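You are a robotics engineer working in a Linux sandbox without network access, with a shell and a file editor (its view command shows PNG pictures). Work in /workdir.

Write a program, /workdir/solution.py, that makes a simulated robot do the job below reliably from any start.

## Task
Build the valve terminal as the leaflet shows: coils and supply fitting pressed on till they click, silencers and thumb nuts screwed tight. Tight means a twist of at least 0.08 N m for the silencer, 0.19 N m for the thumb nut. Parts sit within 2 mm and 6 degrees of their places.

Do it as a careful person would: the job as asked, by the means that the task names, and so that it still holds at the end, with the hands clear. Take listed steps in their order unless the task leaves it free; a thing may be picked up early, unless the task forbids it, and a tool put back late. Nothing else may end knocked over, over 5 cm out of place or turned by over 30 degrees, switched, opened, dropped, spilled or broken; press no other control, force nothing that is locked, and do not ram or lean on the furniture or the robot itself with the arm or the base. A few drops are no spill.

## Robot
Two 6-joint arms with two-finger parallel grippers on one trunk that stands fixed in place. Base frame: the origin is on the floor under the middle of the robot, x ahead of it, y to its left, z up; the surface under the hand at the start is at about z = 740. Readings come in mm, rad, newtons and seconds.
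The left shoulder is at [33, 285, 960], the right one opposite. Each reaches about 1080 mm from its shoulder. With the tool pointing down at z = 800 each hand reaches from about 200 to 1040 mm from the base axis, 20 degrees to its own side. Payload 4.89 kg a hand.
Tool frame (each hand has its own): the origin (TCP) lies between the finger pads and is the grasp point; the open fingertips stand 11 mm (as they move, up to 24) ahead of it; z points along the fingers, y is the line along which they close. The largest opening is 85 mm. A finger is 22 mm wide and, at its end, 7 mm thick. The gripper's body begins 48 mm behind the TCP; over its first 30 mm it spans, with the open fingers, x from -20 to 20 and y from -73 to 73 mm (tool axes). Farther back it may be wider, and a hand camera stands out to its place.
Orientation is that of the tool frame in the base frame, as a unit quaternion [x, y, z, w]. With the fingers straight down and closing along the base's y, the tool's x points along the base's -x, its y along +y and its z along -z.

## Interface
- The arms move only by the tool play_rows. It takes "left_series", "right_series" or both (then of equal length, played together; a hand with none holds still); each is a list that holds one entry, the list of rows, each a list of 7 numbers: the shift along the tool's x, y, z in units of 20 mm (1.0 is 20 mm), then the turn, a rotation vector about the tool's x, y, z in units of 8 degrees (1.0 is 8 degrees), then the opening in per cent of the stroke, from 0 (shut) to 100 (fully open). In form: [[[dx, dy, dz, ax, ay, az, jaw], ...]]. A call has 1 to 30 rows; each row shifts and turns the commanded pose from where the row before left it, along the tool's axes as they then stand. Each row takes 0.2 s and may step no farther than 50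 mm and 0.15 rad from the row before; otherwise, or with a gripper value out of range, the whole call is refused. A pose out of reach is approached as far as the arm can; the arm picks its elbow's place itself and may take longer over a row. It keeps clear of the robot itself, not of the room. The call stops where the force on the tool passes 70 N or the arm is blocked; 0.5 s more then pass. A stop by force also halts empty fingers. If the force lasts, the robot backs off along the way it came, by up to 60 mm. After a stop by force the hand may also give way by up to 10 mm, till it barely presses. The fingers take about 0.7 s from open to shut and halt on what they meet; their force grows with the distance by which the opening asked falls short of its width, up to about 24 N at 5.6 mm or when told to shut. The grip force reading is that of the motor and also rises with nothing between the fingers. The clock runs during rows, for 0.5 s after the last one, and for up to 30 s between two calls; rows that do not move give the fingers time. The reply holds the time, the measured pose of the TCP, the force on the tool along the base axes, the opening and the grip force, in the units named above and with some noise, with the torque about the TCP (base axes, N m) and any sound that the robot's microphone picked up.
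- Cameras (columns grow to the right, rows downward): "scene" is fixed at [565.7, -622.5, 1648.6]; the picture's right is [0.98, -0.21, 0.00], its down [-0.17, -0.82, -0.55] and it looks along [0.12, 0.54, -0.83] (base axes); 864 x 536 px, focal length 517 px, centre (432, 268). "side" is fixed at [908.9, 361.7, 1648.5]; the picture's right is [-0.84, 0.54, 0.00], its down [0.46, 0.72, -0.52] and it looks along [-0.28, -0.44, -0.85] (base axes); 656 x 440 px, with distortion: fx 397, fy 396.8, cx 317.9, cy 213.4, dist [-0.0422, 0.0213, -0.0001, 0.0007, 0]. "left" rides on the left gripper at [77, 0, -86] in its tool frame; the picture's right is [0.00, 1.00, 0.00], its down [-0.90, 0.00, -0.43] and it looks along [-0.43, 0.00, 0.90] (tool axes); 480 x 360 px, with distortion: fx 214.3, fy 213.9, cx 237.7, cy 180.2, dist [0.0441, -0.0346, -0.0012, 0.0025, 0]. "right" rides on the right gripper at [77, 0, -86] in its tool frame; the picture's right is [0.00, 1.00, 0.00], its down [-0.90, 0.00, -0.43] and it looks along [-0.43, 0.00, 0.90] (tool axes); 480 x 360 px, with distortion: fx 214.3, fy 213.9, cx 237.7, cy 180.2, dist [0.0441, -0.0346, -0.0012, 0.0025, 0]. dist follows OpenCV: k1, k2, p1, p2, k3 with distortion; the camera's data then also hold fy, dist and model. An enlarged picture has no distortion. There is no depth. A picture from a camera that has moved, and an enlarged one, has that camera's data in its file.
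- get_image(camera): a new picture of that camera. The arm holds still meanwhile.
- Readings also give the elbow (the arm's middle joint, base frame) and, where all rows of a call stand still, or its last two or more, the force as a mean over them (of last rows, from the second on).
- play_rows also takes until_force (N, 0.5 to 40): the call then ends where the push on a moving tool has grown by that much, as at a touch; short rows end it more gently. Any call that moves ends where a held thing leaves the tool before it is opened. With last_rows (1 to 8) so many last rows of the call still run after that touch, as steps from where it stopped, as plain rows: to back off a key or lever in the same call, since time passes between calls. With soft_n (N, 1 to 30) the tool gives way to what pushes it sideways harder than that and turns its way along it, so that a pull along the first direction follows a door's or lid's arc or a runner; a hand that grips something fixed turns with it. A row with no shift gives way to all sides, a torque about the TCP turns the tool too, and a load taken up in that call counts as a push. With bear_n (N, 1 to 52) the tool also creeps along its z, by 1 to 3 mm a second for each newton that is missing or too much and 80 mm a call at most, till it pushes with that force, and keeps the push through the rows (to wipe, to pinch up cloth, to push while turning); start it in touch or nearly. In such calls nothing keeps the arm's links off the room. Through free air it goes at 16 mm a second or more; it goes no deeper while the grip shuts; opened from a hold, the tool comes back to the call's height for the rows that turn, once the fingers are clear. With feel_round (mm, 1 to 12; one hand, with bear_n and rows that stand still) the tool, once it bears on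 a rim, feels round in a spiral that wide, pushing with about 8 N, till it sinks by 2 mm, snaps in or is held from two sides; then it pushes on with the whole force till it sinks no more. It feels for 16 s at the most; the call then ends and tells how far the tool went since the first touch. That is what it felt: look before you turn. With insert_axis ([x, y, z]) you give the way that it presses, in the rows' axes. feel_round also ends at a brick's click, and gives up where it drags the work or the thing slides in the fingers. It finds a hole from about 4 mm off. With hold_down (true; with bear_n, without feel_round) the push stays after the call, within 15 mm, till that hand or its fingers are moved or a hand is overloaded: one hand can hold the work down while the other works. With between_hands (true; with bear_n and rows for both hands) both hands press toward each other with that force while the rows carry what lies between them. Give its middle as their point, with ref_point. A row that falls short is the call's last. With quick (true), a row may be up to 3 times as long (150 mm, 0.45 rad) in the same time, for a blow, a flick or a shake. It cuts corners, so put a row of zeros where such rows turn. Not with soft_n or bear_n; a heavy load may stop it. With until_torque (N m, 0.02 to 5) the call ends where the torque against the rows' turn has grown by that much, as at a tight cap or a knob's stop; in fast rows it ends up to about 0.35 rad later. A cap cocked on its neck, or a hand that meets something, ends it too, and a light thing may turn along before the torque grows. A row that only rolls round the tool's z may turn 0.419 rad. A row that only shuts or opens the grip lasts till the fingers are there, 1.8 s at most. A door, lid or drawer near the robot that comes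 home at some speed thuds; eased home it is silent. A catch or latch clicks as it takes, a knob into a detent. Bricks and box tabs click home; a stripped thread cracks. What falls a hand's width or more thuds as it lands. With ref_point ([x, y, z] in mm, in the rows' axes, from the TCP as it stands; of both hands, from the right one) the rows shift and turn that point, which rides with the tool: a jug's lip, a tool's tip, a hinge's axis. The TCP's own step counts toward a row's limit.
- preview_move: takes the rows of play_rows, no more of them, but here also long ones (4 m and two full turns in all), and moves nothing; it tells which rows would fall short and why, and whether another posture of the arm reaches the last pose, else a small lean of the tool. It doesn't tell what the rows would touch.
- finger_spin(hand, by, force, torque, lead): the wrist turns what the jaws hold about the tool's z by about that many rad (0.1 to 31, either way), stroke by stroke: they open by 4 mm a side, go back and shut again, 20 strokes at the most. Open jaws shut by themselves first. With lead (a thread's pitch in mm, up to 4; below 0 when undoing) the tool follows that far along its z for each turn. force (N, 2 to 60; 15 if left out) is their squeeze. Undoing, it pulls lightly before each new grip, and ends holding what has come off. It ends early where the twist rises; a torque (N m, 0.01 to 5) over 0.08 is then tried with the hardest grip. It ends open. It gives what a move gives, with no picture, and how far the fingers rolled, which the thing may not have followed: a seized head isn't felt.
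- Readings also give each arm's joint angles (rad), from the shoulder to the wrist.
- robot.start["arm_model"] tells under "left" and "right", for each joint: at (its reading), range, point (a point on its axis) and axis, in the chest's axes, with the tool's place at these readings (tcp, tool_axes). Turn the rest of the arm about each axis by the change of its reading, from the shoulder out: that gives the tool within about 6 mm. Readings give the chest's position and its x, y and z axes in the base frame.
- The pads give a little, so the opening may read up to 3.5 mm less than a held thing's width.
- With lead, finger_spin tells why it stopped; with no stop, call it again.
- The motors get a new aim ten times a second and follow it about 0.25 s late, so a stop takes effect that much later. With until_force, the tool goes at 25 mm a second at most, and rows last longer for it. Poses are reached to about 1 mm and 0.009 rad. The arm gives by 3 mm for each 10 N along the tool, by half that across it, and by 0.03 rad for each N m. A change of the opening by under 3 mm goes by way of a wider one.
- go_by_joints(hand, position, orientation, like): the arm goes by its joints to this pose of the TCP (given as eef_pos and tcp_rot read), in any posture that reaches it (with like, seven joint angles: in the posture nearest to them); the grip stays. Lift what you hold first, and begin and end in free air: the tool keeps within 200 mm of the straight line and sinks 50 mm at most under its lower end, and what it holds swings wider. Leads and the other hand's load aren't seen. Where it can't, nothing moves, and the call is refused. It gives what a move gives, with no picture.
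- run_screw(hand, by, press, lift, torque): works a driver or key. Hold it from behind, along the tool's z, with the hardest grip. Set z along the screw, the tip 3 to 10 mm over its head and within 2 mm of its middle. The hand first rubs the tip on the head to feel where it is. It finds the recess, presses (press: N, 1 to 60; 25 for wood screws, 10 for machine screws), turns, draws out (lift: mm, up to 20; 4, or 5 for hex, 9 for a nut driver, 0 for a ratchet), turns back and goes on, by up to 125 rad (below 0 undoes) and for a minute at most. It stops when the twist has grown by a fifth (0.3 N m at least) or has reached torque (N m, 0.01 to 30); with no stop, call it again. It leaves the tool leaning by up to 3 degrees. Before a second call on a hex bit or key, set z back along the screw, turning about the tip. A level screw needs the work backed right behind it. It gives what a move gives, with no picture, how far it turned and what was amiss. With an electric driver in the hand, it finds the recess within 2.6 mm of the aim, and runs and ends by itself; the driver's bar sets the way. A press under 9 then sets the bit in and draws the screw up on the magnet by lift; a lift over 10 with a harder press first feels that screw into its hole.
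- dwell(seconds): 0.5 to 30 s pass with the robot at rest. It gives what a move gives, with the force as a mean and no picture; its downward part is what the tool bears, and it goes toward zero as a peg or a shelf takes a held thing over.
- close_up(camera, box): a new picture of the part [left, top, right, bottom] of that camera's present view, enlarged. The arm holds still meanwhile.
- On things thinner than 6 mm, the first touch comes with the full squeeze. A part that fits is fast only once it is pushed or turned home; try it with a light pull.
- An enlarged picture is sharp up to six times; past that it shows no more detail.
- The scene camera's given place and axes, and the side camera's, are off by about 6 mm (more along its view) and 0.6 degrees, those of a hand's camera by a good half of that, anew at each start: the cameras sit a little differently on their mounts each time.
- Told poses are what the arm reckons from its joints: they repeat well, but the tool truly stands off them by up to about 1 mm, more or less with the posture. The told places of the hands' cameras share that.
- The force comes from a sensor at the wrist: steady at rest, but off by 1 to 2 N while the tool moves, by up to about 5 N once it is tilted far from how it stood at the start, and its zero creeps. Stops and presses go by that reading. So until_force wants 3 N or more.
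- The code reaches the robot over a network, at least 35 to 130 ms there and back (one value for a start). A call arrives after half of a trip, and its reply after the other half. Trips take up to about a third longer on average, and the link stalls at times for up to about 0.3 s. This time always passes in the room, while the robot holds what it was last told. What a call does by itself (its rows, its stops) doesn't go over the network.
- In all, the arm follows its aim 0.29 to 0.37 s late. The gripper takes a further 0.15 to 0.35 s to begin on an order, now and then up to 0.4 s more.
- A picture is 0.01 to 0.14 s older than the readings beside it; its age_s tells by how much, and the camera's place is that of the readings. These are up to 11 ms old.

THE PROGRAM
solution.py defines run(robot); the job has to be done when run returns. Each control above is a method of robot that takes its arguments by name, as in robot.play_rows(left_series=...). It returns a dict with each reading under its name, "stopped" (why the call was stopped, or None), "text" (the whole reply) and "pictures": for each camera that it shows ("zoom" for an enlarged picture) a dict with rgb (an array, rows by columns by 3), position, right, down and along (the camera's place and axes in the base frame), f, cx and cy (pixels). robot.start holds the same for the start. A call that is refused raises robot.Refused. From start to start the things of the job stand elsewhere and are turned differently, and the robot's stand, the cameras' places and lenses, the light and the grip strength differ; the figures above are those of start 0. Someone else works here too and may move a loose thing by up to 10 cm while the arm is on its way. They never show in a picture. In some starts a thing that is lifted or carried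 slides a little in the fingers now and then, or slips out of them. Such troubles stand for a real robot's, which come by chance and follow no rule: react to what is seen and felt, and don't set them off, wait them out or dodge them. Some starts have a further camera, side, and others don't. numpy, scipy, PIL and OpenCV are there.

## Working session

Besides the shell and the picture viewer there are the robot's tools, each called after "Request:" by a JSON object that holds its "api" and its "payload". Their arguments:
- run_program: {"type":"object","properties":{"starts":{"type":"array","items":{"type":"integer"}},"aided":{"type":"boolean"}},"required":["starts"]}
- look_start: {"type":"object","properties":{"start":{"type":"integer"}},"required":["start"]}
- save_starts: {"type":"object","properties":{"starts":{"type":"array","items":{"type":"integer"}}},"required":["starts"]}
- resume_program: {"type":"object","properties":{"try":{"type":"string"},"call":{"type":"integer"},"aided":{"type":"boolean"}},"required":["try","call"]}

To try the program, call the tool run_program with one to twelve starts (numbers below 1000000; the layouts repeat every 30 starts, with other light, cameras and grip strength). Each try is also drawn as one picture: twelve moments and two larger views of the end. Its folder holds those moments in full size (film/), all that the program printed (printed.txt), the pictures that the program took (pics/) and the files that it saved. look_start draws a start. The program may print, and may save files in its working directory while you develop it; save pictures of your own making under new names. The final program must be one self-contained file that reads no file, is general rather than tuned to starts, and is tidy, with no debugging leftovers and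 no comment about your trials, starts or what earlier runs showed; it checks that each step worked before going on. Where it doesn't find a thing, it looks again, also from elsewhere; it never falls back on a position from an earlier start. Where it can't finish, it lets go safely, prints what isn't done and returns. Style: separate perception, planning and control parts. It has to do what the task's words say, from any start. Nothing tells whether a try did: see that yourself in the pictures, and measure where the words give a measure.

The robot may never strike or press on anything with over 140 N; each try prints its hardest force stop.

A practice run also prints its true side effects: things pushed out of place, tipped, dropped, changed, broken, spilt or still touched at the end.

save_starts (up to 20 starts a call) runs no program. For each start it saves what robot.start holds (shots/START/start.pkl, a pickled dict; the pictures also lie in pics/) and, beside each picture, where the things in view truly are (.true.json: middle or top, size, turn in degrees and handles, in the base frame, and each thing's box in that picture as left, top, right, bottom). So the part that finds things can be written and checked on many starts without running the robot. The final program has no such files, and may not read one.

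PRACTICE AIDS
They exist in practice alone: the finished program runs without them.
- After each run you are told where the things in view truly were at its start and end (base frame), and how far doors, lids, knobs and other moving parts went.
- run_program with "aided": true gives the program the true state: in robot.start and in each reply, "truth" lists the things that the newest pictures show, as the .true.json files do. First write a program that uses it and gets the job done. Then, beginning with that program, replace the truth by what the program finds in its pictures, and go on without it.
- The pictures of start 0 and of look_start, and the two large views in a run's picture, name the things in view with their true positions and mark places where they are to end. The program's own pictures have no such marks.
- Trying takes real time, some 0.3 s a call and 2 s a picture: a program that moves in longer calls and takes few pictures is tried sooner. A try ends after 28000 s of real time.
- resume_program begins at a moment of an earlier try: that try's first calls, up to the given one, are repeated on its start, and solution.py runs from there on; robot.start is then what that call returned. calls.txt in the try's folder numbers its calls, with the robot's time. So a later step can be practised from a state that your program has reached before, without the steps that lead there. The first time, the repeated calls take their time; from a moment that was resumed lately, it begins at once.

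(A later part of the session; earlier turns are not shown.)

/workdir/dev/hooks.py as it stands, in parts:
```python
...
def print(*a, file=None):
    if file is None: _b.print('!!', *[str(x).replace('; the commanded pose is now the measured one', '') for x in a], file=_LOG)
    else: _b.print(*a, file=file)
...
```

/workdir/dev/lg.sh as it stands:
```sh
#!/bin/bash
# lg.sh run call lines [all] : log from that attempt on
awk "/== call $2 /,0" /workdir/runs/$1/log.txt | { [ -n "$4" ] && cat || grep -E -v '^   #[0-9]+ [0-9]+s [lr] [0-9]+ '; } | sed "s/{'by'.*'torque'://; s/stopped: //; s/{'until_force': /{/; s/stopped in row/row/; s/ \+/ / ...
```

```bash
cd /workdir/dev; sed -n 320,350p src/6_job.py; ./sum.sh 037 30 | sed -n '/start223/,/start224/p'; ./lg.sh 037_start223 294 50
```

```text
            return reachable_grasps(part, self.world.relief(part, *without), self.arms, rough=True)

        for count in range(4):
            groups = list(filter(free, itertools.combinations(self.neighbours(part), count)))
            if groups:
                return itertools.chain(*groups)
        return []

    def choose(self, seat):
        """The part to move next for this seat, and a function that plans its transfer."""
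        def urgency(part):
            x, y, _ = apply(inverse(self.world.manifold), part.middle)
            transfer = self.direct(part, seat)
            return not (-45 < x < 70 and abs(y) < 165), transfer.cost if transfer else np.inf

        parts = sorted((part for part in self.loose() if part.kind is seat.kind), key=urgency)
        if not parts:
            raise Lost(f"a {seat.kind.name} is nowhere to be seen")
        for part in parts:
            if self.onward(part, seat):
                return part, partial(self.onward, part, seat)
        for other in filter(self.aside, itertools.chain.from_iterable(map(self.obstacles, parts))):
            return other, partial(self.aside, other)
        for part in parts:
            if plan_drag(part, self.world, self.arms):
                return part, partial(self.drag, part, seat)
        for part in parts:
            for other in self.neighbours(part):
                if gap_between(part.placed, other.placed) < 20 and self.aside(other):
                    return other, partial(self.aside, other)
        parts[0].known = False
--- 037_start223 == call 683 built 18 sim 1888s real 1901s cpu 173s
266 b9 the left : the held thing left the tool)
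294 b9 the fingers met something beside the gold valve
305 b9 the fingers met something beside the gold valve
315 b9 the fingers met something beside the gold valve
327 b9 the fingers met something beside the gold valve
340 b9 the fingers met something beside the gold valve
353 b9 the fingers met something beside the gold valve
366 b9 the fingers met something beside the gold valve
378 b9 the fingers met something beside the gold valve
388 b9 the fingers met something beside the gold valve
401 b9 the fingers met something beside the gold valve
414 b9 the fingers met something beside the gold valve
458 b10 the left : the held thing left the tool)
683 b18 !! The valve terminal is built.
--- 037_start224 == call 596 built 18 sim 1638s real 1799s cpu 179s
== call 294 built 9 sim 792s real 922s cpu 102s
look d52 gold valve[719. 216. 750.]t90s0.81 moved [-0.1 0.1 -0.1 -0.3 0.2 -0.1] True
pick gold valve left relay to [711. 229. 740.] tilt 0 w 79 85.0 lean 30 cost 24 
!! Trouble: the fingers met something beside the gold valve
review d53 [712. 225.] 2 0s
== call 305 built 9 sim 815s real 943s cpu 105s
look d54 gold valve[719. 216. 750.]t90s0.81 moved [-0. 0.1 0.7 0.1 0. -0.1] True
pick gold valve left relay to [711. 229. 740.] tilt 0 w 79 85.0 lean 30 cost 24 
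!! Trouble: the fingers met something beside the gold valve
review d55 [712. 226.] 2 0s
== call 315 built 9 sim 838s real 962s cpu 107s
look d56 gold valve[720. 216. 750.]t90s0.80 moved [ 0.2 -0.2 1.1 0. -0.6 -0. ] True
pick gold valve left relay to [711. 229. 740.] tilt 0 w 79 85.0 lean 30 cost 24 
!! Trouble: the fingers met something beside the gold valve
review d57 [712. 225.] 2 0s
== call 327 built 9 sim 863s real 985s cpu 110s
look d58 gold valve[720. 215. 750.]t90s0.80 moved [ 0.1 -0.1 1. -0.2 -0.3 -0.2] True
pick gold valve left relay to [711. 229. 740.] tilt 0 w 79 85.0 lean 30 cost 24 
!! Trouble: the fingers met something beside the gold valve
review d59 [712. 225.] 2 0s
== call 340 built 9 sim 890s real 1008s cpu 112s
look d60 gold valve[720. 215. 750.]t90s0.81 moved [ 0.4 -0.2 1. 0.1 -0.5 -0.2] True
pick gold valve left relay to [711. 229. 740.] tilt 0 w 79 85.0 lean 30 cost 24 
!! Trouble: the fingers met something beside the gold valve
review d61 [713. 224.] 2 1s
== call 353 built 9 sim 916s real 1031s cpu 115s
look d62 gold valve[720. 215. 750.]t90s0.81 moved [ 0.2 -0.1 1.9 -0. -0.5 -0. ] True
pick gold valve left relay to [711. 229. 740.] tilt 0 w 79 85.0 lean 30 cost 24 
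!! Trouble: the fingers met something beside the gold valve
review d63 [713. 225.] 2 1s
== call 366 built 9 sim 944s real 1059s cpu 119s
look d64 gold valve[721. 215. 750.]t90s0.81 moved [ 0.5 0.1 0.6 -0.4 -0.6 -0.2] True
pick gold valve left relay to [711. 229. 740.] tilt 0 w 79 85.0 lean 30 cost 24 
!! Trouble: the fingers met something beside the gold valve
review d65 [712. 224.] 2 1s
== call 378 built 9 sim 970s real 1083s cpu 122s
look d66 gold valve[721. 215. 750.]t90s0.81 moved [ 0.4 0.1 0.6 -0. -0.4 -0.2] True
pick gold valve left relay to [711. 229. 740.] tilt 0 w 79 85.0 lean 30 cost 24 
!! Trouble: the fingers met something beside the gold valve
review d67 [713. 224.] 2 1s
== call 388 built 9 sim 994s real 1108s cpu 126s
look d68 gold valve[721. 214. 750.]t90s0.80 moved [ 0.5 0.1 1.7 0.1 -0.5 -0.1] True
pick gold valve left relay to [711. 229. 740.] tilt 0 w 79 85.0 lean 30 cost 24 
!! Trouble: the fingers met something beside the gold valve
review d69 [713. 224.] 2 1s
== call 401 built 9 sim 1022s real 1133s cpu 129s
look d70 gold valve[721. 214. 750.]t90s0.81 moved [ 0.7 -0. 0.7 -0.3 -0.9 -0.2] True
pick gold valve left relay to [711. 229. 740.] tilt 0 w 79 85.0 lean 30 cost 24 
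!! Trouble: the fingers met something beside the gold valve
review d71 [713. 224.] 2 1s
```

```bash
cd /workdir/dev; cat src/4b_plan.py; cat data.py
```

```text
class Relief:
    """How high things stand over each square mm round the manifold."""

    SIZE = np.array([850, 1400])

    def __init__(self, bench, things, ground=None):
        self.corner = bench[:2, 3] - (350, 700)
        self.maps = {0: np.full(self.SIZE, BENCH_Z, np.float32) if ground is None else ground.maps[0].copy()}
        for body, pose in things:
            for solid in body.solids:
                self.add(Body([solid]), pose)

    def add(self, body, pose):
        corners = apply(pose, body.corners)[:, :2] - self.corner
        low, high = (np.int32(np.clip(bound, 0, self.SIZE)) for bound in (corners.min(0), corners.max(0) + 1))
        points = grid(*(np.arange(a, b) + 0.5 + c for a, b, c in zip(low, high, self.corner)), [BENCH_Z])
        eye = apply(pose, body.middle) + 1e5 * UP
        rays = unit(points - eye)
        tops = eye[2] + rays[:, 2] * body.cast(apply(inverse(pose), eye), rays @ pose[:3, :3])[0]
        window = self.maps[0][low[0]:high[0], low[1]:high[1]]
        window[:] = np.maximum(window, tops.reshape(window.shape))

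    def headroom(self, points, margin):
        """How far the points stay above everything within margin mm of them."""
        if margin not in self.maps:
            kernel = disc(margin) if margin < 10 else np.ones((2 * margin + 1,) * 2)
            self.maps[margin] = cv2.dilate(self.maps[0], kernel)
        i, j = np.clip(points[:, :2] - self.corner, 0, self.SIZE - 1).astype(int).T
        return np.min(points[:, 2] - self.maps[margin][i, j])

    def clears(self, tool, opening, margin, above=-1.5):
        """Whether the fingers and the hand keep off everything."""
        return (self.headroom(apply(tool, finger_points(round(opening))), margin) > above and
                self.headroom(apply(tool, HAND.skin), max(margin, 10)) > max(above, 4))

    def free_spots(self, bench):
        """Places on this workstation's bare bench, each with how far it is to the next thing."""
        room = cv2.distanceTransform(np.uint8(self.maps[0] < BENCH_Z + 1), cv2.DIST_L2, 3)
        points = apply(bench, grid(np.arange(-185, 150, 12), np.arange(-330, 380, 12), [0]))
        return points, room[tuple(np.int32(points[:, :2] - self.corner).T)]


class World:
    """What is known to be on the bench."""

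    def __init__(self, manifold, leaflet):
        self.manifold, self.leaflet, self.bench, self.parts = manifold, leaflet, bench_under(manifold), []
        self.fixed = [Placed(MANIFOLD, manifold)]
        self.fixed += [Placed(body, self.bench) for body in (RACKS, MARKINGS, NEXT_STATION)]
        for pose in (leaflet, self.bench @ NEXT_LEAFLET):
            self.fixed += [Placed(LEAFLET, pose), Placed(LEAFLET_FOOT, pose @ inverse(LEAFLET_LEAN))]
        self.ground = Relief(self.bench, self.fixed)

    def take_in(self, seen):
        """Takes a sighting for the nearest part of its kind that isn't known."""
        missing = [part for part in self.parts if part.kind is seen.kind and not part.known]
        min(missing, key=lambda part: norm(part.middle - seen.middle)).update(seen)

    def placed_parts(self, *but):
        return [part.placed for part in self.parts if part.known and part not in but]

    def things(self, *but):
        return self.fixed + self.placed_parts(*but)

    def relief(self, *but):
        return Relief(self.bench, self.placed_parts(*but), self.ground)


@lru_cache(maxsize=None)
def finger_points(opening):
    points = fingers(opening).skin
    return points[points[:, 2] > -47]


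def reaches(kinematics, relief, tool, spare=0.0):
    """Whether the arm gets there with its wrist joints well clear of everything."""
    posture = kinematics.posture(tool)
    joints = np.array([posture.wrist, posture.wrist - kinematics.wrist_length * posture.forward, posture.forearm_end])
    own_side = tool[1, 3] * np.sign(kinematics.base[1]) > -250
    return own_side and kinematics.spare(tool) > spare and relief.headroom(joints, 50) > 65


def route(kinematics, relief, start, end, opening, load):
    """Poses that lead up from start and across, with room to spare, to over end. load: points that ride along."""
    points = np.concatenate([finger_points(round(opening))[::3], load])

    def roomy(tool):
        return (apply(tool, points)[:, 2].min() > BENCH_Z + 46 and relief.headroom(apply(tool, points), 16) > 10 and
                relief.headroom(apply(tool, HAND.skin), 16) > 10 and reaches(kinematics, relief, tool, -2))

    for height in min(start[2, 3], end[2, 3]) + np.arange(0, 400, 12):
        over_start, over_end = (raised(pose, max(0, height - pose[2, 3])) for pose in (start, end))
        if all(roomy(kinematics.pulled_in(pose)) for pose in [over_start, *kinematics.line(over_start, over_end, 20)]):
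            legs = [kinematics.line(start, over_start, 25), [over_start], kinematics.line(over_start, over_end, 40)]
            return [kinematics.pulled_in(pose) for leg in legs for pose in leg]
    return None


def viewpoint(kinematics, relief, target, distance, yaw, slant, aside=14):
    """A pose of the tool from which its camera sees the target past the fingers, as near as can be to that
    yaw and that slant from the vertical; aside is the angle between the tool and the line of sight."""
    choices = itertools.product(range(-120, 121, 15), range(0, 43, 6), (0, 8))
    for more_yaw, more_slant, less_aside in sorted(choices, key=lambda c: abs(c[0]) / 3 + c[1] + 0.7 * c[2]):
        tool = pointing_down(yaw + more_yaw, slant + more_slant - aside + less_aside)
        sight = (tool @ turn("y", less_aside - aside))[:3, 2]
        tool[:3, 3] = target - distance * sight - tool[:3, :3] @ CAMERA_MOUNT[:3, 3]
        if reaches(kinematics, relief, tool, 3) and relief.clears(tool, FULL_OPENING, 16, 30):
            return tool
    return None


# pose: the part's once the fingers are shut, with the turn about its axis that the grasp is for.
# exact: the pads come down flat on the part; otherwise they turn it as they shut.
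Grasp = namedtuple("Grasp", "pose tool width opening exact cost")
Transfer = namedtuple("Transfer", "arm grasp target final cost")


def tools_for(grip, pose, rough):
    """Poses of the tool for that grip, with their costs; rough ones are off its middle or shallow."""
    axis = pose[:3, :3] @ grip.axis
    along = unit(np.cross(axis, pose[:3, 2] if tilt(pose) < 30 else UP))
    frame = make_pose(apply(pose, grip.middle), np.c_[along, axis, np.cross(along, axis)])
    offsets, bites = ((0, -6, 6), {grip.bite, min(grip.bite, 2.2)}) if rough else ((0,), (grip.bite,))
    for side, pitch, offset, bite in itertools.product((0, 180), range(-60, 61, 10), offsets, bites):
        pad_depth = 5 + 6 * (abs(np.sin(np.radians(pitch))) + np.cos(np.radians(pitch)))
        tool = frame @ shift(offset, 0, pad_depth - bite) @ pointing_down(side, pitch)
        if tilt(tool) > 118:
            cost = 0.4 * (180 - tilt(tool)) + 3 * abs(offset) + 5 * (grip.bite - bite)
            yield tool @ shift(0, 0, 11 - tip_reach(grip.width)), cost


def ways_to_shut(grip, pose, rough):
    """The part's poses once the fingers are shut, each with the mm of extra opening that it takes:
    for fingers that lean with the part, and for level ones."""
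    axis = pose[:3, :3] @ grip.axis
    if abs(axis[2]) < 0.5 and (rough or grip.axis.max() == 1):
        yield pose, 0.0
    if rough and 0.15 < abs(axis[2]) < 0.72:
        yield swing(axis, axis * (1, 1, 0), apply(pose, grip.middle)) @ pose, 8 * abs(axis[2])


def grasps(kind, pose, relief, rough):
    """All grasps of a part at that pose for which the fingers have room."""
    for variant, (rank, grip) in itertools.product(variants(kind, pose), enumerate(kind.grips)):
        for held, extra in ways_to_shut(grip, variant, rough):
            exact = not extra and grip.axis.max() == 1
            for tool, cost in tools_for(grip, held, rough):
                for crowding, (gap, margin) in enumerate(((7, 5), (5, 3), (3.5, 2), (2.5, 1))):
                    opening = min(FULL_OPENING, grip.width + extra + 2 * gap)
                    if relief.clears(tool, opening, margin) and relief.clears(tool, grip.width, margin):
                        cost += 4 * rank + 3 * crowding ** 2 + 20 * (not exact)
                        yield Grasp(held, tool, grip.width, opening, exact, cost)
                        break


def carried(grasp, target):
    """The pose of the tool when the grasped part is at the target."""
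    return target @ inverse(grasp.pose) @ grasp.tool


def strain(kinematics, tool):
    """A cost for a stretched arm and a wrist that is rolled far."""
    return 6 * ramp(kinematics.spare(tool), 50, 0) + abs(kinematics.posture(tool).roll) / 60


def reachable_grasps(part, relief, arms, rough=False):
    """(cost, arm, grasp), best first; a grasp near to where the hand is now comes a little cheaper."""
    options = []
    for grasp, arm in itertools.product(grasps(part.kind, part.pose, relief, rough), arms):
        if reaches(arm.kinematics, relief, grasp.tool) and arm.kinematics.spare(raised(grasp.tool, 25)) > 0:
            way = norm(grasp.tool[:2, 3] - arm.aim[:2, 3]) / 150 + norm(grasp.tool[:3, 0] - arm.aim[:3, 0]) * 2
            options.append((grasp.cost + strain(arm.kinematics, grasp.tool) + way, arm, grasp))
    return sorted(options, key=lambda option: option[0])


def plan_direct(part, goal, relief, arms, most_lean):
    """The best transfer that takes the part straight to its goal, or None."""
    best = None
    for cost, arm, grasp in reachable_grasps(part, relief, arms):
        lean = angle_between(grasp.tool[:3, 2], -grasp.pose[:3, 2])
        if lean > most_lean or (best and cost > best.cost):
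            continue
        for target in variants(part.kind, goal):
            tool = carried(grasp, target)
            turned_round = angle_between(grasp.pose[:3, 0], target[:3, 0]) > 120
            total = cost + strain(arm.kinematics, tool) + 0.3 * lean + 10 * turned_round
            if best and total > best.cost or not reaches(arm.kinematics, relief, raised(tool, 45)):
                continue
            for crowding, margin in enumerate((5, 3, 1)):
                if all(relief.clears(tool, grasp.width + gap, margin) for gap in (0, 3)):
                    if not best or total + 2 * crowding < best.cost:
                        best = Transfer(arm, grasp, target, True, total + 2 * crowding)
                    break
    return best


def relay_spots(part, goal, relief, arms, bench):
    """Free spots that the arm nearer to the goal reaches with ease, best first, each with a cost."""
    builder = min((arm.kinematics for arm in arms), key=lambda kinematics: norm(kinematics.base - goal[:3, 3]))
    points, room = relief.free_spots(bench)
    spare = np.array([builder.spare(shift(*point) @ raised(pointing_down(), 80)) for point in points])
    usable = (room > 24) & (spare > 0) & (points[:, 1] * np.sign(builder.base[1]) > -220)
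    points, room = points[usable], room[usable]
    costs = 40 * ramp(room, 55, 24) + (norm(points - part.middle) + norm(points - goal[:3, 3])) / 60
    spots = []
    for index in np.argsort(costs):
        if all(norm(points[index] - spot) > 35 for spot, _ in spots):
            spots.append((points[index], costs[index]))
    return spots


def leads_to(grasp, target):
    """Whether the hand stays above the bench when it puts the part down like that."""
    tool = carried(grasp, target)
    return (tilt(tool) > 118 and apply(tool, finger_points(round(grasp.width + 6)))[:, 2].min() > BENCH_Z - 1.5 and
            apply(tool, HAND.skin)[:, 2].min() > BENCH_Z + 4)


def can_be_raised(part, relief, arms):
    """Whether a hand can turn the part into a rest that is nearer to upright."""
    targets = [resting(part.kind.body, rest) for rest in part.kind.rests if tilt(rest.turn) < tilt(part.pose) - 30]
    return any(leads_to(grasp, target) and reaches(arm.kinematics, relief, raised(grasp.tool, 25), 30)
               for _, arm, grasp in reachable_grasps(part, relief, arms, rough=True) for target in targets)


def plan_relay(part, spots, relief, arms, is_handy):
    """A transfer to one of the spots: upright and handy if that can be done, else in a rest from which the next
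    transfer can raise the part, else just as it hangs. None if there is none."""
    kind, body = part.kind, part.kind.body
    options = reachable_grasps(part, relief, arms, rough=True)
    rests = sorted((rest for rest in kind.rests if not rest.height), key=lambda rest: tilt(rest.turn))
    as_it_hangs = [Rest(make_pose((0, 0, 0), grasp.pose[:3, :3])) for _, _, grasp in options[:1]]
    for number, rest in enumerate(rests + as_it_hangs):
        turns = [resting(body, rest, yaw) for yaw in range(0, 360, 30)]

        @lru_cache(maxsize=None)
        def suits(spot_number, turn_number):
            there = Part(kind, shift(*spots[spot_number][0][:2]) @ turns[turn_number])
            if relief.headroom(apply(there.pose, body.skin), 10) < -0.5:
                return False
            if number == 0:
                return bool(is_handy(there))
            return number == len(rests) or tilt(rest.turn) < 80 or can_be_raised(there, relief, arms)

        fitting = itertools.islice((option for option in options if leads_to(option[2], turns[0])), 40)
        for (cost, arm, grasp), (spot_number, (spot, _)) in sorted(
                itertools.product(fitting, enumerate(spots)), key=lambda option: option[0][0] + option[1][1][1]):
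            targets = [shift(*spot[:2]) @ pose for pose in turns]
            for turn_number in np.argsort([strain(arm.kinematics, carried(grasp, target)) for target in targets]):
                tool = carried(grasp, targets[turn_number])
                if (reaches(arm.kinematics, relief, tool, 20) and relief.clears(tool, grasp.width + 6, 5) and
                        suits(spot_number, turn_number)):
                    return Transfer(arm, grasp, targets[turn_number], False, cost)
    return None


def can_slide(part, way, things):
    """Whether the part can be shifted by the vector way without running into the things."""
    steps = [Placed(part.kind.body, shift(*share * way) @ part.pose) for share in np.linspace(0, 1, 8)]
    gaps = np.array([[gap_between(step, thing) for thing in things] for step in steps])
    return bool((gaps > np.minimum(gaps[0], 0) - 1.5).all())


def tools_on_top(part, bench):
    """Poses, best first, in which the shut fingertips rest on the part."""
    skin = apply(part.pose, part.kind.body.skin)
    top = make_pose((*part.middle[:2], skin[norm((skin - part.middle)[:, :2]) < 10, 2].max()), bench[:3, :3])
    leans, offsets = (sorted(grid(values, values), key=norm) for values in (range(-24, 25, 12), (-5, 0, 5)))
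    for (pitch, roll), offset, yaw in itertools.product(leans, offsets, (0, 90, -90)):
        pose = top @ shift(*offset) @ turn("y", pitch) @ turn("x", roll) @ pointing_down(yaw)
        yield pose @ shift(0, 0, -tip_reach(0))


def plan_drag(part, world, arms):
    """A transfer in which shut fingertips drag the part to where it can be grasped, or None."""
    relief = world.relief(part)
    for length, angle in itertools.product((30, 50, 75), (0, 90, 180, 270, 45, 135, 225, 315)):
        direction = (world.bench @ turn("z", angle))[:3, 0]
        target = shift(*length * direction) @ part.pose
        if not (can_slide(part, length * direction, world.things(part)) and
                reachable_grasps(Part(part.kind, shift(*-5 * direction) @ target), relief, arms)):
            continue
        for tool, arm in itertools.product(tools_on_top(part, world.bench), arms):
            way = (shift(*step * direction) @ tool for step in range(0, length + 1, 5))
            if all(relief.clears(pose, 0, 2) and reaches(arm.kinematics, relief, pose) for pose in way):
                return Transfer(arm, Grasp(part.pose, tool, 0, 0, False, 0), target, False, 0)
    return None


def plan_set_down(part, hold, arm, spots, relief):
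    """Where to put a part that is held but can't be built in: upright if that can be done, else as it hangs."""
    axes = make_pose((0, 0, 0), part.pose[:3, :3])
    for way_up, (spot, _), yaw in itertools.product((swing(axes[:3, 2], UP) @ axes, axes), spots,
                                                    (0, 30, -30, 60, -60, 90, -90)):
        target = resting(part.kind.body, Rest(way_up), yaw, spot)
        tool = target @ inverse(hold)
        if (reaches(arm.kinematics, relief, tool, 20) and relief.clears(raised(tool, 2), arm.opening + 8, 5) and
                relief.headroom(apply(target, part.kind.body.skin), 10) > -0.5):
            return target
    return None


import sys,glob,pickle,os,types
import numpy as np, cv2
sys.path.insert(0,'/workdir/dev')
def source(parts='*'):
    return ''.join(open(f).read() for f in sorted(glob.glob('/workdir/dev/src/*.py')))
_d=f'/tmp/S{os.getpid()}'; os.makedirs(_d,exist_ok=True); open(_d+'/S.py','w').write(source()); sys.path.insert(0,_d)
import S
from S import *
from truth import truth
np.set_printoptions(precision=2,suppress=True,linewidth=160)
def mkview(d,cam):
    v=View.__new__(View); v.rgb=d['rgb']; v.f=d['f']; v.centre=d['centre']; v.size=np.array(v.rgb.shape[1::-1]); v.tool=d['tool']; v.opening=d['opening']; v.camera=cam; return v
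def runs():
    r={}
    for f in sorted(glob.glob('/workdir/runs/*/views.pkl')): r[int(f.split('start')[1].split('/')[0])]=os.path.dirname(f)
    return r
def load(s):
    p=runs()[s]; raw=pickle.load(open(p+'/views.pkl','rb')); cams={h:Camera() for h in('left','right')}
    V=[(h,t,mkview(d,cams[h])) for h,t,d in raw]
    if not os.path.exists(p+'/cal.pkl'):
        cal={}
        for h in cams:
            top=[v for a,t,v in V if a==h and t=='top'][0]
            cams[h].balance(top,grid(np.arange(580,921,10),np.arange(-280,281,10),[BENCH_Z])); M=find_manifold(top)
            M2,sc=calibrate(cams[h],[v for a,t,v in V if a==h and t=='calib'],M,[v for a,t,v in V if a==h and t=='pads'][0])
            cal[h]=(M2,cams[h].mount,cams[h].tint,cams[h].level)
        pickle.dump(cal,open(p+'/cal.pkl','wb'))
    cal=pickle.load(open(p+'/cal.pkl','rb'))
    for h in cams: _,cams[h].mount,cams[h].tint,cams[h].level=cal[h]
    return V,{h:cal[h][0] for h in cal}
def ortho(views,Ms,z,xr,yr,res=1.0):
    xs=np.arange(xr[1],xr[0],-res); ys=np.arange(yr[1],yr[0],-res)
    P=grid(xs,ys,[z]); best=np.full(len(P),1e9); out=np.zeros((len(P),3),np.float32)
    for h,v in views:
        W=apply(Ms[h],P); px=v.project(W); ok=((px>1)&(px<v.size-2)).all(1)
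        c=cv2.remap(np.float32(v.rgb)/v.grey,np.float32(px).reshape(len(xs),len(ys),2),None,cv2.INTER_CUBIC).reshape(-1,3)
        d=norm(W-v.eye); k=ok&(d<best); out[k]=c[k]; best[k]=d[k]
    return out.reshape(len(xs),len(ys),3)
def u8(im): return np.ascontiguousarray(np.uint8(np.clip(im*150,0,255))[:,:,::-1])
KINDS={k.name:k for k in [SUPPLY_FITTING,SILENCERS,SEAL_PLATES,*VALVES.values(),COILS,CLAMP_BAR,THUMB_NUTS]}
def hits(v,body,pose,others=(),size=320,reach=.8):
    o=visible_outline(v,body,pose,others)
    px=v.project(apply(pose,body.corners)); c=(px.min(0)+px.max(0))/2; z=size/(np.ptp(px,axis=0).max()*1.2+6)
    A=np.c_[z*np.eye(2),size/2-z*c]; im=cv2.warpAffine(np.ascontiguousarray(v.rgb[:,:,::-1]),A,(size,size),flags=cv2.INTER_CUBIC)
    if len(o.points)>2:
        m=match_edges(v,o,pose,reach); h=m.strength*ramp(np.abs(misfit(v,m,pose))/(0.8+0.25*m.scale),2,1)
        for q,k in zip(v.project(apply(pose,o.points))*z+A[:,2],h): cv2.circle(im,tuple(np.int32(q*16)),18,(255*(1-k),255*k,255*(1-k)),-1,cv2.LINE_AA,4)
    return im
def sheet(ims,cols,f='/workdir/v/a.png'):
    ims=list(ims)
    while len(ims)%cols: ims.append(0*ims[0])
    cv2.imwrite(f,np.vstack([np.hstack(ims[i:i+cols]) for i in range(0,len(ims),cols)]))
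def mkworld(d,s):
    W=World(d['M'],d['L']); W.parts=[Part(KINDS[n],*r) for n,*r in d['parts']]
    st=pickle.load(open(f'/workdir/shots/{s%30}/start.pkl','rb')); rob=types.SimpleNamespace(start=st); arms=[Arm(rob,'right'),Arm(rob,'left')]
    for a,aim in zip(arms,d.get('aims',())): a.aim=aim
    P=Planner(W,arms,leaflet_steps(d['order'])); P.built={P.seats[i]:W.parts[j] for i,j in d['built'].items()}
    return W,P
def mkviews(raw):
    cams={}
    return [mkview(d,cams.setdefault(c[0].tobytes(),Camera(*c))) for d,c in raw]
def ps(p): return f'{p.kind.name}{p.middle.round()}t{tilt(p.pose):.0f}s{p.score:.2f}' if p else None
def sno(f): return int(f.split('start')[1].split('/')[0])
import json
def picview(f,cam,opening=85.):
    j=json.load(open(f.replace('.png','.json'))); R=np.c_[j['right'],j['down'],j['along']]; u,_,vt=np.linalg.svd(R)
    return View(dict(rgb=cv2.imread(f)[:,:,::-1].copy(),**j),make_pose(j['position'],u@vt)@inverse(CAMERA_MOUNT),opening,cam)
def crops(V,p,n=2,r=45):
    p=np.array(p,float); ims=[]
    for v in sorted((v for v in V if v.shows(p[None])[0]),key=lambda v:norm(v.eye-p))[:n]:
        c=v.project(p); z=160/(r*v.f/norm(v.eye-p)); ims.append(cv2.warpAffine(np.ascontiguousarray(v.rgb[:,:,::-1]),np.c_[z*np.eye(2),160-z*c],(320,320),flags=cv2.INTER_CUBIC))
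    return ims
def surv(r,d=0):
    raw,st,st2=pickle.load(open(f'/workdir/runs/{r}/d{d:03d}_views.pkl','rb')); return mkviews(raw),*mkworld(st2 or st,sno(r))
def near(V,p,n=3):
    p=np.array(p,float); vs=sorted((v for v in V if v.shows(p[None])[0]),key=lambda v:norm(v.eye-p)); return [v for v in vs if v.camera is vs[0].camera][:n]
```

```bash
cd /workdir/dev; W=220 ./lg.sh 037_start223 294 16 all; W=220 ./lg.sh 037_start223 414 40 all | tail -28; cat src/2b_models.py | sed -n 95,169p
```

```text
== call 294 built 9 sim 792s real 922s cpu 102s
 #295 796s l 8 [711.7 226. 815.6] F [ 1. -0.2 -0.2] Tz -0.02 w 85.2 
look d52 gold valve[719. 216. 750.]t90s0.81 moved [-0.1 0.1 -0.1 -0.3 0.2 -0.1] True
pick gold valve left relay to [711. 229. 740.] tilt 0 w 79 85.0 lean 30 cost 24 
 #297 798s l 4 [711.1 226.2 809.6] F [ 0.5 -0.1 0.1] Tz 0.0 w 85.2 
 #298 800s l 8 {8} [711.1 226. 785.1] F [ 1.5 0.1 -0.6] Tz -0.02 w 85.2 
 #299 802s l 2 [711.2 226. 785.4] F [ 1.4 0.7 -0.8] Tz -0.06 w 85.2 
 #300 805s l 11 {5} [711.9 225.3 764.5] F [ 0.9 0.3 -0.4] Tz -0.02 w 85.2 row 11: FORCE
!! Trouble: the fingers met something beside the gold valve
 #301 807s l 5 {25} [711.9 225.2 804. ] F [ 2. 0.5 -1.2] Tz -0.05 w 85.2 
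 #302 810s l 12 [719.5 217.1 926.4] F [ 2. 0.7 -0.6] Tz -0.03 w 85.2 
 #304 815s l 18 [719.7 234.4 926.4] F [ 1.6 -0.3 -1.4] Tz -0.01 w 85.2 
review d53 [712. 225.] 2 0s
== call 305 built 9 sim 815s real 943s cpu 105s
 #306 820s l 12 [711. 225.5 814.2] F [ 1.7 0.4 -0.2] Tz -0.04 w 85.2 
look d54 gold valve[719. 216. 750.]t90s0.81 moved [-0. 0.1 0.7 0.1 0. -0.1] True

review d73 [714. 224.] 2 1s
== call 426 built 9 sim 1075s real 1179s cpu 136s
 #427 1080s l 12 [713.8 223.6 815.7] F [ 1. 0.1 -0.3] Tz -0.02 w 85.2 
look d74 gold valve[722. 214. 750.]t90s0.81 moved [ 0.5 0.1 0. -0.6 -0.2 -0.2] True
pick gold valve left relay to [711. 229. 740.] tilt 0 w 79 85.0 lean 30 cost 24 
 #429 1083s l 4 [714.2 223.5 809.1] F [0.9 0.2 0.7] Tz -0.04 w 85.2 
 #430 1085s l 7 {8} [713.7 224.3 784.6] F [1.4 0.4 0.1] Tz -0.05 w 85.2 
 #431 1088s l 10 {5} [714.3 223.6 763.7] F [0.7 0.1 4.9] Tz -0.05 w 85.6 
 #432 1090s l 1 [714.4 223.1 764.8] F [2.4 0.8 7.4] Tz -0.05 w 79.6 
 #433 1092s l 4 {25} [714.3 223.9 791.4] F [ 1.2 0.5 -1.9] Tz -0.02 w 79.6 
 #434 1097s l 21 [726.2 231.5 830.1] F [ 1.4 -2.2 -1.2] Tz -0.31 w 79.6 
 #435 1101s l 13 {8} [725.9 231.2 782.7] F [ 1.7 -1.2 -1.1] Tz -0.23 w 79.6 
hold d75 [-0.3 -0.2 0. -0. -0. -0.6] True 0.55
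 #437 1102s l 2 [726.2 231.1 783.7] F [ 1.9 -1.5 -1.1] Tz -0.27 w 79.6 
 #438 1106s l 17 {4} [726.4 232.2 769.6] F [ 1.2 -0.9 1.7] Tz -0.23 w 79.6 row 13: FORCE
 #439 1107s l 1 [726.4 232.2 769.6] F [ 1.2 -0.7 -0.4] Tz -0.14 w 85.2 
 #440 1109s l 5 [726.2 231.9 819.9] F [ 1.5 -1.8 -0.5] Tz -0.32 w 85.2 
== call 440 built 9 sim 1109s real 1209s cpu 140s
 #441 1114s l 17 [713.8 226.5 838.4] F [1.8 0.8 0.4] Tz -0.03 w 45.2 
look d76 gold valve[719. 216. 759.]t0s0.85 moved [-0.6 -0.5 -2.3 -0.3 0.5 -0.4] True
pick gold valve left final w 20 34.0 lean 0 cost 6 
 #443 1116s l 4 [713.7 225.3 818.6] F [2.1 0. 0.2] Tz -0.02 w 34.4 
 #444 1118s l 5 {8} [713.5 226.4 805.8] F [1.8 0.5 0.4] Tz -0.01 w 34.4 
 #445 1121s l 10 {5} [713.2 225.7 781.4] F [1.7 0.4 0.9] Tz 0.01 w 34.4 
 #446 1122s l 1 [713.2 225.7 781.5] F [ 2. -0.2 0.3] Tz 0.01 w 20.0 
 #447 1124s l 4 {25} [713.1 225.8 811.5] F [ 1.8 0.4 -1.6] Tz -0.02 w 20.0 
 #448 1128s l 14 [775.1 -23.9 872.3] F [ 2. 0.4 -1.3] Tz -0.02 w 20.0 

def resting(body, rest, yaw=0.0, point=(0, 0, 0)):
    """The pose of a body at rest with its middle over the point."""
    pose = turn("z", yaw) @ rest.turn
    x, y, _ = point - apply(pose, body.middle)
    return shift(x, y, BENCH_Z + rest.height - apply(pose, body.skin)[:, 2].min()) @ pose


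def variants(kind, pose):
    """The poses in which the part looks just the same."""
    period = kind.rests[0].period
    if period == 0 and 20 < tilt(pose) < 160:
        return [pose @ turn("z", heading(-pose[2, :3]))]
    return [pose @ turn("z", spin) for spin in range(0, 360, period or 15)]


# What else belongs to the workbench, in the manifold's frame but with z = 0 on the bench.
WORK_AREA = Body([box((-225, 330), 470, (-10, 110), VAGUE)])
RACKS = Body([box((-143, -108), (180, 370), (0, RACK_HEIGHT), METAL),
              box((-154, -124), (-346, -190), (0, RACK_HEIGHT), METAL),
              *(box((-153, -113), (y - 12, y + 12), (0, RACK_HEIGHT), METAL) for y in (-70, 70)),
              box((-3, 15), 174, (0, 10), METAL)])
MARKINGS = Body([box((-235, 500), y, (-1, 0), VAGUE) for y in ((-369, -358), (-382, -379), (423, 437))] +
                [box((x - 1, x + 1), (-552, -380), (-1, 0), VAGUE) for x in (-184, 146)] +
                [box((-260, -228), 600, (-1, 0), VAGUE)])
NEXT_STATION = Body([*(cylinder(x, y, 22, (0, 28), VAGUE) for x in (21, 101) for y in (-426, -506)),
                     *(cylinder(x, y, 11, (0, 25), VAGUE) for x in (-139, -59) for y in (-426, -506)),
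                     box((-200, 120), (-900, -580), (0, 110), VAGUE)])

# The leaflet's frame: the origin lies amid its lower edge, x runs up the sheet. Two of its panels show
# the valves of stations 1 to 4 in full colour.
LEAFLET_LEAN = turn("y", -60)
LEAFLET = Body([box((0, 305), 213.5, (-2, 0), WHITE),
                *(box((30, 58), y, on_top(0), BLACK) for y in ((-191, -165), (-106.5, -80)))], 8)
LEAFLET_FOOT = Body([box((x, 195), 213.5, (-1, 1.5 * x), VAGUE) for x in range(0, 31, 6)], 8)
LEAFLET_VALVES = (((138, 149), (135, 140), (132, 131), (129, 122)),
                  ((47.5, -115.3), (47.5, -128.7), (47.5, -142), (47.5, -155.5)))
NEXT_LEAFLET = shift(200, -675) @ LEAFLET_LEAN


def tip_reach(opening):
    """How far the fingertips stand ahead of the TCP; they swing on links 57.5 mm long."""
    return np.sqrt(57.5 ** 2 - (opening / 2 - 5.7) ** 2) - 32.8


def both_sides(x, y, z):
    return [box(x, y, z, BLACK), box(x, (-y[1], -y[0]), z, BLACK)]


@lru_cache(maxsize=64)
def pads(opening):
    """The two pads with their rounded corners."""
    half, tip = opening / 2, tip_reach(opening)
    return Body([solid for a in np.radians([0, 22, 45, 68, 90]) for solid in
                 both_sides(6 + 5 * np.cos(a), (half, half + 6.6), (tip - 37.5, tip - 5 + 5 * np.sin(a)))], 1)


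@lru_cache(maxsize=256)
def fingers(opening):
    """Pads, fingers, links and palm in the tool's frame."""
    half, tip = opening / 2, tip_reach(opening)
    return Body([*both_sides(11, (half, half + 7.5), (tip - 37.5, tip)),
                 *both_sides(8, (half + 7, half + 15), (tip - 42, tip - 6)),
                 *both_sides(18, (half, half + 23), (tip - 58, tip - 38)),
                 *both_sides(15, (half + 22, half + 35), (tip - 58, tip - 43)),
                 *both_sides(20, (half * 0.6, half * 0.7 + 44), (tip - 75, tip - 58)),
                 box(20, 72, (-95, -48), BLACK)])


FULL_OPENING = 85.0

# The rest of the hand: the palm, the camera on its bracket, the socket opposite and the wrist.
HAND = Body([box(20, 72, (-95, -48), VAGUE), box((20, 98), 26, (-124, -82), VAGUE),
             box((-55, -20), 16, (-124, -86), VAGUE), cylinder(0, 0, 45, (-240, -80), VAGUE)], 12)
```

```bash
cd /workdir/dev; python - <<'E'
import cv2,numpy as np
fs=['037_start223/d052_look.jpg','037_start218/d005_done.jpg','037_start222/d005_done.jpg','037_start224/d005_done.jpg','037_start216/d005_done.jpg','037_start217/d005_done.jpg']
ims=[]
for f in fs:
    im=cv2.imread('/workdir/runs/'+f)
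    if im is None: print('no',f); continue
    ims.append(cv2.resize(im,(480,360)))
while len(ims)%3: ims.append(0*ims[0])
cv2.imwrite('/workdir/v/a.png',np.vstack([np.hstack(ims[i:i+3]) for i in range(0,len(ims),3)]))
E
```

```text
no 037_start217/d005_done.jpg[ WARN:0@0.026] global loadsave.cpp:275 findDecoder imread_('/workdir/runs/037_start217/d005_done.jpg'): can't open/read file: check file path/integrity
```

View /workdir/v/a.png

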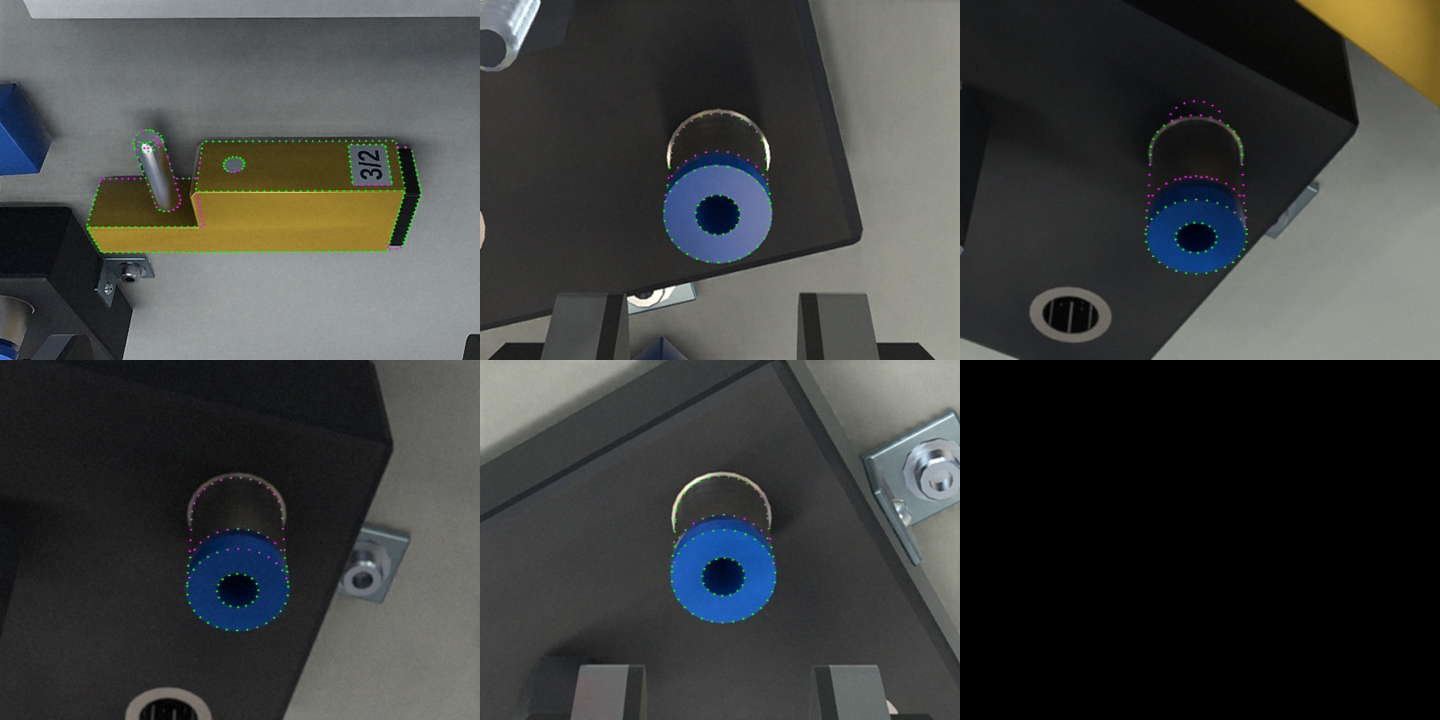

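```bash
cd /workdir/dev; sed -n 1,215p src/3c_find.py
```

```text
# Shares of an outline that have to be found.
SURE, LIKELY, POSSIBLE = 0.6, 0.45, 0.3

Spot = namedtuple("Spot", "size view pixel point")


@dataclass(eq=False)
class Part:
    """known: the pose holds; otherwise it is only where the part last was. seated: it is built in.
    fast: it is clicked or screwed in, or lies under a later part."""
    kind: Kind
    pose: np.ndarray
    score: float = 0.0
    known: bool = True
    fast: bool = False
    seated: bool = False

    @property
    def sure(self):
        return self.score > self.kind.sure

    @property
    def merit(self):
        """The score, less a little for poses that show no more than the part's plain sides."""
        return self.score + 0.04 * self.pose[2, 2]

    def update(self, seen):
        self.pose, self.score, self.known, self.seated = seen.pose, seen.score, True, False

    @property
    def placed(self):
        return Placed(self.kind.body, self.pose)

    @property
    def middle(self):
        return apply(self.pose, self.kind.body.middle)

    @property
    def sunk(self):
        return apply(self.pose, self.kind.body.skin)[:, 2].min() < BENCH_Z - 3

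    def hides(self, points, eye):
        rays = unit(points - eye) @ self.pose[:3, :3]
        return np.isfinite(self.kind.body.cast(apply(inverse(self.pose), eye), rays, -4)[0]).all()


def disc(radius):
    size = 2 * max(1, round(radius)) + 1
    return cv2.getStructuringElement(cv2.MORPH_ELLIPSE, (size, size))


def gradients(colours):
    """The contrast at each pixel and the direction, from 0 to pi, across its edge."""
    dx, dy = (cv2.Sobel(colours, -1, *order, scale=0.25) for order in ((1, 0), (0, 1)))
    xx, yy, xy = (np.mean(a * b, axis=2) for a, b in ((dx, dx), (dy, dy), (dx, dy)))
    return np.sqrt(xx + yy), np.arctan2(2 * xy, xx - yy) / 2 % np.pi


@lru_cache(maxsize=4)
def template(body, eye):
    """Some points of the outline between unlike paints."""
    outline = body.outline(np.array(eye))
    chosen = np.flatnonzero(outline.behind != outline.ahead)
    return Outline(*(a[chosen[::1 + len(chosen) // 120]] for a in outline))


class Patch:
    """The piece of a view round a point, at grain mm a pixel, made ready for trying many poses."""

    DIRECTIONS = 16

    def __init__(self, view, point, radius, grain=1.0):
        self.view, self.maps = view, {}
        self.zoom, self.side = apply(inverse(view.pose), point)[2] / view.f / grain, int(2 * radius / grain)
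        self.origin = self.side / 2 - self.zoom * view.project(point)
        matrix, size = np.c_[self.zoom * np.eye(2), self.origin], (self.side, self.side)
        colours = cv2.GaussianBlur(view.colours, (0, 0), 0.3 / self.zoom)
        colours = cv2.warpAffine(colours, matrix, size, borderMode=cv2.BORDER_REPLICATE)
        self.unseen = cv2.warpAffine(np.ones(view.size[::-1], np.uint8), matrix, size) == 0
        contrast, self.direction = gradients(colours)
        self.strength, self.likes = edge_strength(contrast), likeness(colours)

    def blind_to(self, things):
        """The patch with the edges of these things wiped out."""
        for body, pose in things:
            points = apply(pose, body.outline(apply(inverse(pose), self.view.eye)).points)
            for pixel in np.round(self.view.project(points) * self.zoom + self.origin).astype(int).tolist():
                cv2.circle(self.strength, pixel, 2, 0, -1)
        return self

    def suitability(self, behind, ahead, direction):
        """How well each pixel, or one close to it, suits an edge of that direction between these paints."""
        if (behind, ahead, direction) not in self.maps:
            angle = 2 * np.pi * direction / self.DIRECTIONS
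            step = np.round(1.8 * np.array([np.sin(angle), np.cos(angle)])).astype(int)
            suits = agreement(lambda paints, side: np.roll(self.likes[paints[0]], -side * step, (0, 1)).reshape(1, -1),
                              np.array([behind]), np.array([ahead])).reshape(self.strength.shape)
            value = np.float32(self.strength * suits * ramp(np.abs(np.cos(self.direction - float(angle))), 0.85, 0.96))
            spread = np.maximum(cv2.dilate(value, np.ones((3, 3))), 0.8 * cv2.dilate(value, disc(2)))
            spread[self.unseen] = 0.3
            self.maps[behind, ahead, direction] = spread
        return self.maps[behind, ahead, direction]

    def best_shift(self, body, pose, shifts):
        """The score and the pose for the one of the shifts that suits the picture best."""
        view = self.view
        outline = template(body, tuple(np.round(apply(inverse(pose), view.eye))))
        points = apply(pose, outline.points)
        pixels = view.project(points)
        across = view.project(points + 0.1 * outline.sideways @ pose[:3, :3].T) - pixels
        direction = np.round(np.arctan2(across[:, 1], across[:, 0]) * self.DIRECTIONS / (2 * np.pi)) % self.DIRECTIONS
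        places = np.round(pixels * self.zoom + self.origin).astype(int) @ (1, self.side)
        slides = (view.project(points.mean(0) + shifts) - view.project(points.mean(0))) * self.zoom
        slides = np.round(slides).astype(int) @ (1, self.side)
        sorts = np.c_[outline.behind, outline.ahead, direction].astype(int).tolist()
        scores = sum(self.suitability(*sort).take(place + slides, mode="clip") for sort, place in zip(sorts, places))
        return scores.max() / len(places), shift(*shifts[scores.argmax()]) @ pose


def bench_under(manifold):
    return shift(*manifold[:2, 3], BENCH_Z) @ turn("z", heading(manifold[:3, 0]))


def fit_leaflet(view, guesses):
    """The best fit near the guessed poses, with its score. The shadow under the sheet looks much like its edge."""
    return max((fit(LEAFLET, shift(x) @ pose, [view], reaches=(8, 5, 3)) for pose in guesses for x in (-8, 0, 8, 16)),
               key=lambda result: result[1])


def find_leaflet(view, bench):
    """The pose of the leaflet behind the manifold, or None."""
    middle = bench @ shift(200, 0, 1)
    patch = Patch(view, apply(middle @ LEAFLET_LEAN, LEAFLET.middle), 600, 2.0)
    shifts = grid(np.arange(-10, 11, 5), np.arange(-30, 31, 5), [0])
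    tries = [patch.best_shift(LEAFLET, middle @ shift(x, y) @ turn("z", yaw) @ LEAFLET_LEAN, shifts)
             for x, y, yaw in grid(range(-50, 51, 25), range(-120, 121, 60), range(-15, 16, 3))]
    pose, score = fit_leaflet(view, [pose for _, pose in sorted(tries, key=lambda t: -t[0])[:3]])
    return pose if score > LIKELY else None


def read_valve_order(views, leaflet):
    """The valves' paints from station 1 on, from a view of each of the two panels; None if they aren't clear."""
    offsets, scores = grid(np.arange(-15, 16, 1.5), np.arange(-15, 16, 1.5), [0]), Counter()
    for view, places in zip(views, LEAFLET_VALVES):
        middles = (np.c_[places, np.zeros(4)][:, None] + offsets).reshape(-1, 1, 3)
        pixels = view.project(apply(leaflet, middles + grid(range(-3, 4), range(-2, 3), [0])))
        likes = likeness(cv2.remap(view.colours, np.float32(pixels), None, cv2.INTER_LINEAR))
        likes = likes.mean(2).reshape(len(likes), 4, len(offsets))
        for order in set(itertools.permutations((BLUE, BLUE, RED, GOLD))):
            scores[order] += likes[order, range(4)].sum(0).max()
    (order, best), (_, second) = scores.most_common(2)
    return order if best > second + 0.4 else None


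def best_views(views, spot, count=3):
    """The nearest views of the spot, from the camera that saw it."""
    showing = [view for view in views
               if view.camera is spot.view.camera and view.shows(spot.point[None], border=-10)[0]]
    return sorted(showing, key=lambda view: norm(spot.point - view.eye))[:count]


def in_sight(part, views, others):
    """The shares of the part that the views show, added up."""
    return sum(view.shows(apply(part.pose, part.kind.body.skin[::5]), others).mean() for view in views)


def settled(part, eye):
    """The pose, on the same line of sight, in which the part lies level, and on the bench if it is close to it.
    None if the part is far from level."""
    body, middle = part.kind.body, part.middle
    pose = variants(part.kind, part.pose)[0]
    axis = np.abs(pose[2, :3]).argmax()
    up = pose[:3, axis] * np.sign(pose[2, axis])
    pose = swing(up, UP, middle) @ pose
    gap = apply(pose, body.skin)[:, 2].min() - BENCH_Z
    if angle_between(up, UP) > 25:
        return None
    return pose if abs(gap) > 8 else shift(*(middle - eye) * gap / (eye - middle)[2]) @ pose


def gap_between(a, b):
    """The distance from one placed thing to another, or infinity if they are far apart."""
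    if norm(apply(a.pose, a.body.middle) - apply(b.pose, b.body.middle)) > a.body.radius + b.body.radius:
        return np.inf
    return b.body.distance(apply(inverse(b.pose) @ a.pose, a.body.skin)).min()


def floats(thing, others):
    """From 0 for a thing that touches the bench or one of the others to 1 for one that plainly hangs in the air."""
    gap = apply(thing.pose, thing.body.skin)[:, 2].min() - BENCH_Z
    for other in others:
        gap = min(gap, gap_between(thing, other)) if gap > 3 else gap
    return ramp(gap, 3, 7)


def found_on(body, pose, views, others, choose):
    """From 0 to 1 for each of the points that choose picks from the outlines: whether it is found."""
    hits = []
    for view in views:
        outline = visible_outline(view, body, pose, others)
        chosen = choose(outline)
        if chosen.sum() > 2:
            hits.extend(on_edge(view, match_edges(view, Outline(*(a[chosen] for a in outline)), pose, 1), pose))
    return hits


def on_hub(outline):
    return np.abs(norm(outline.points[:, :2]) - 6) < 1


def on_end(side, outline):
    return (np.abs(outline.sideways[:, 1]) > 0.5) & (side * outline.points[:, 1] > 0)


def true_way_up(nut, views, others):
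```

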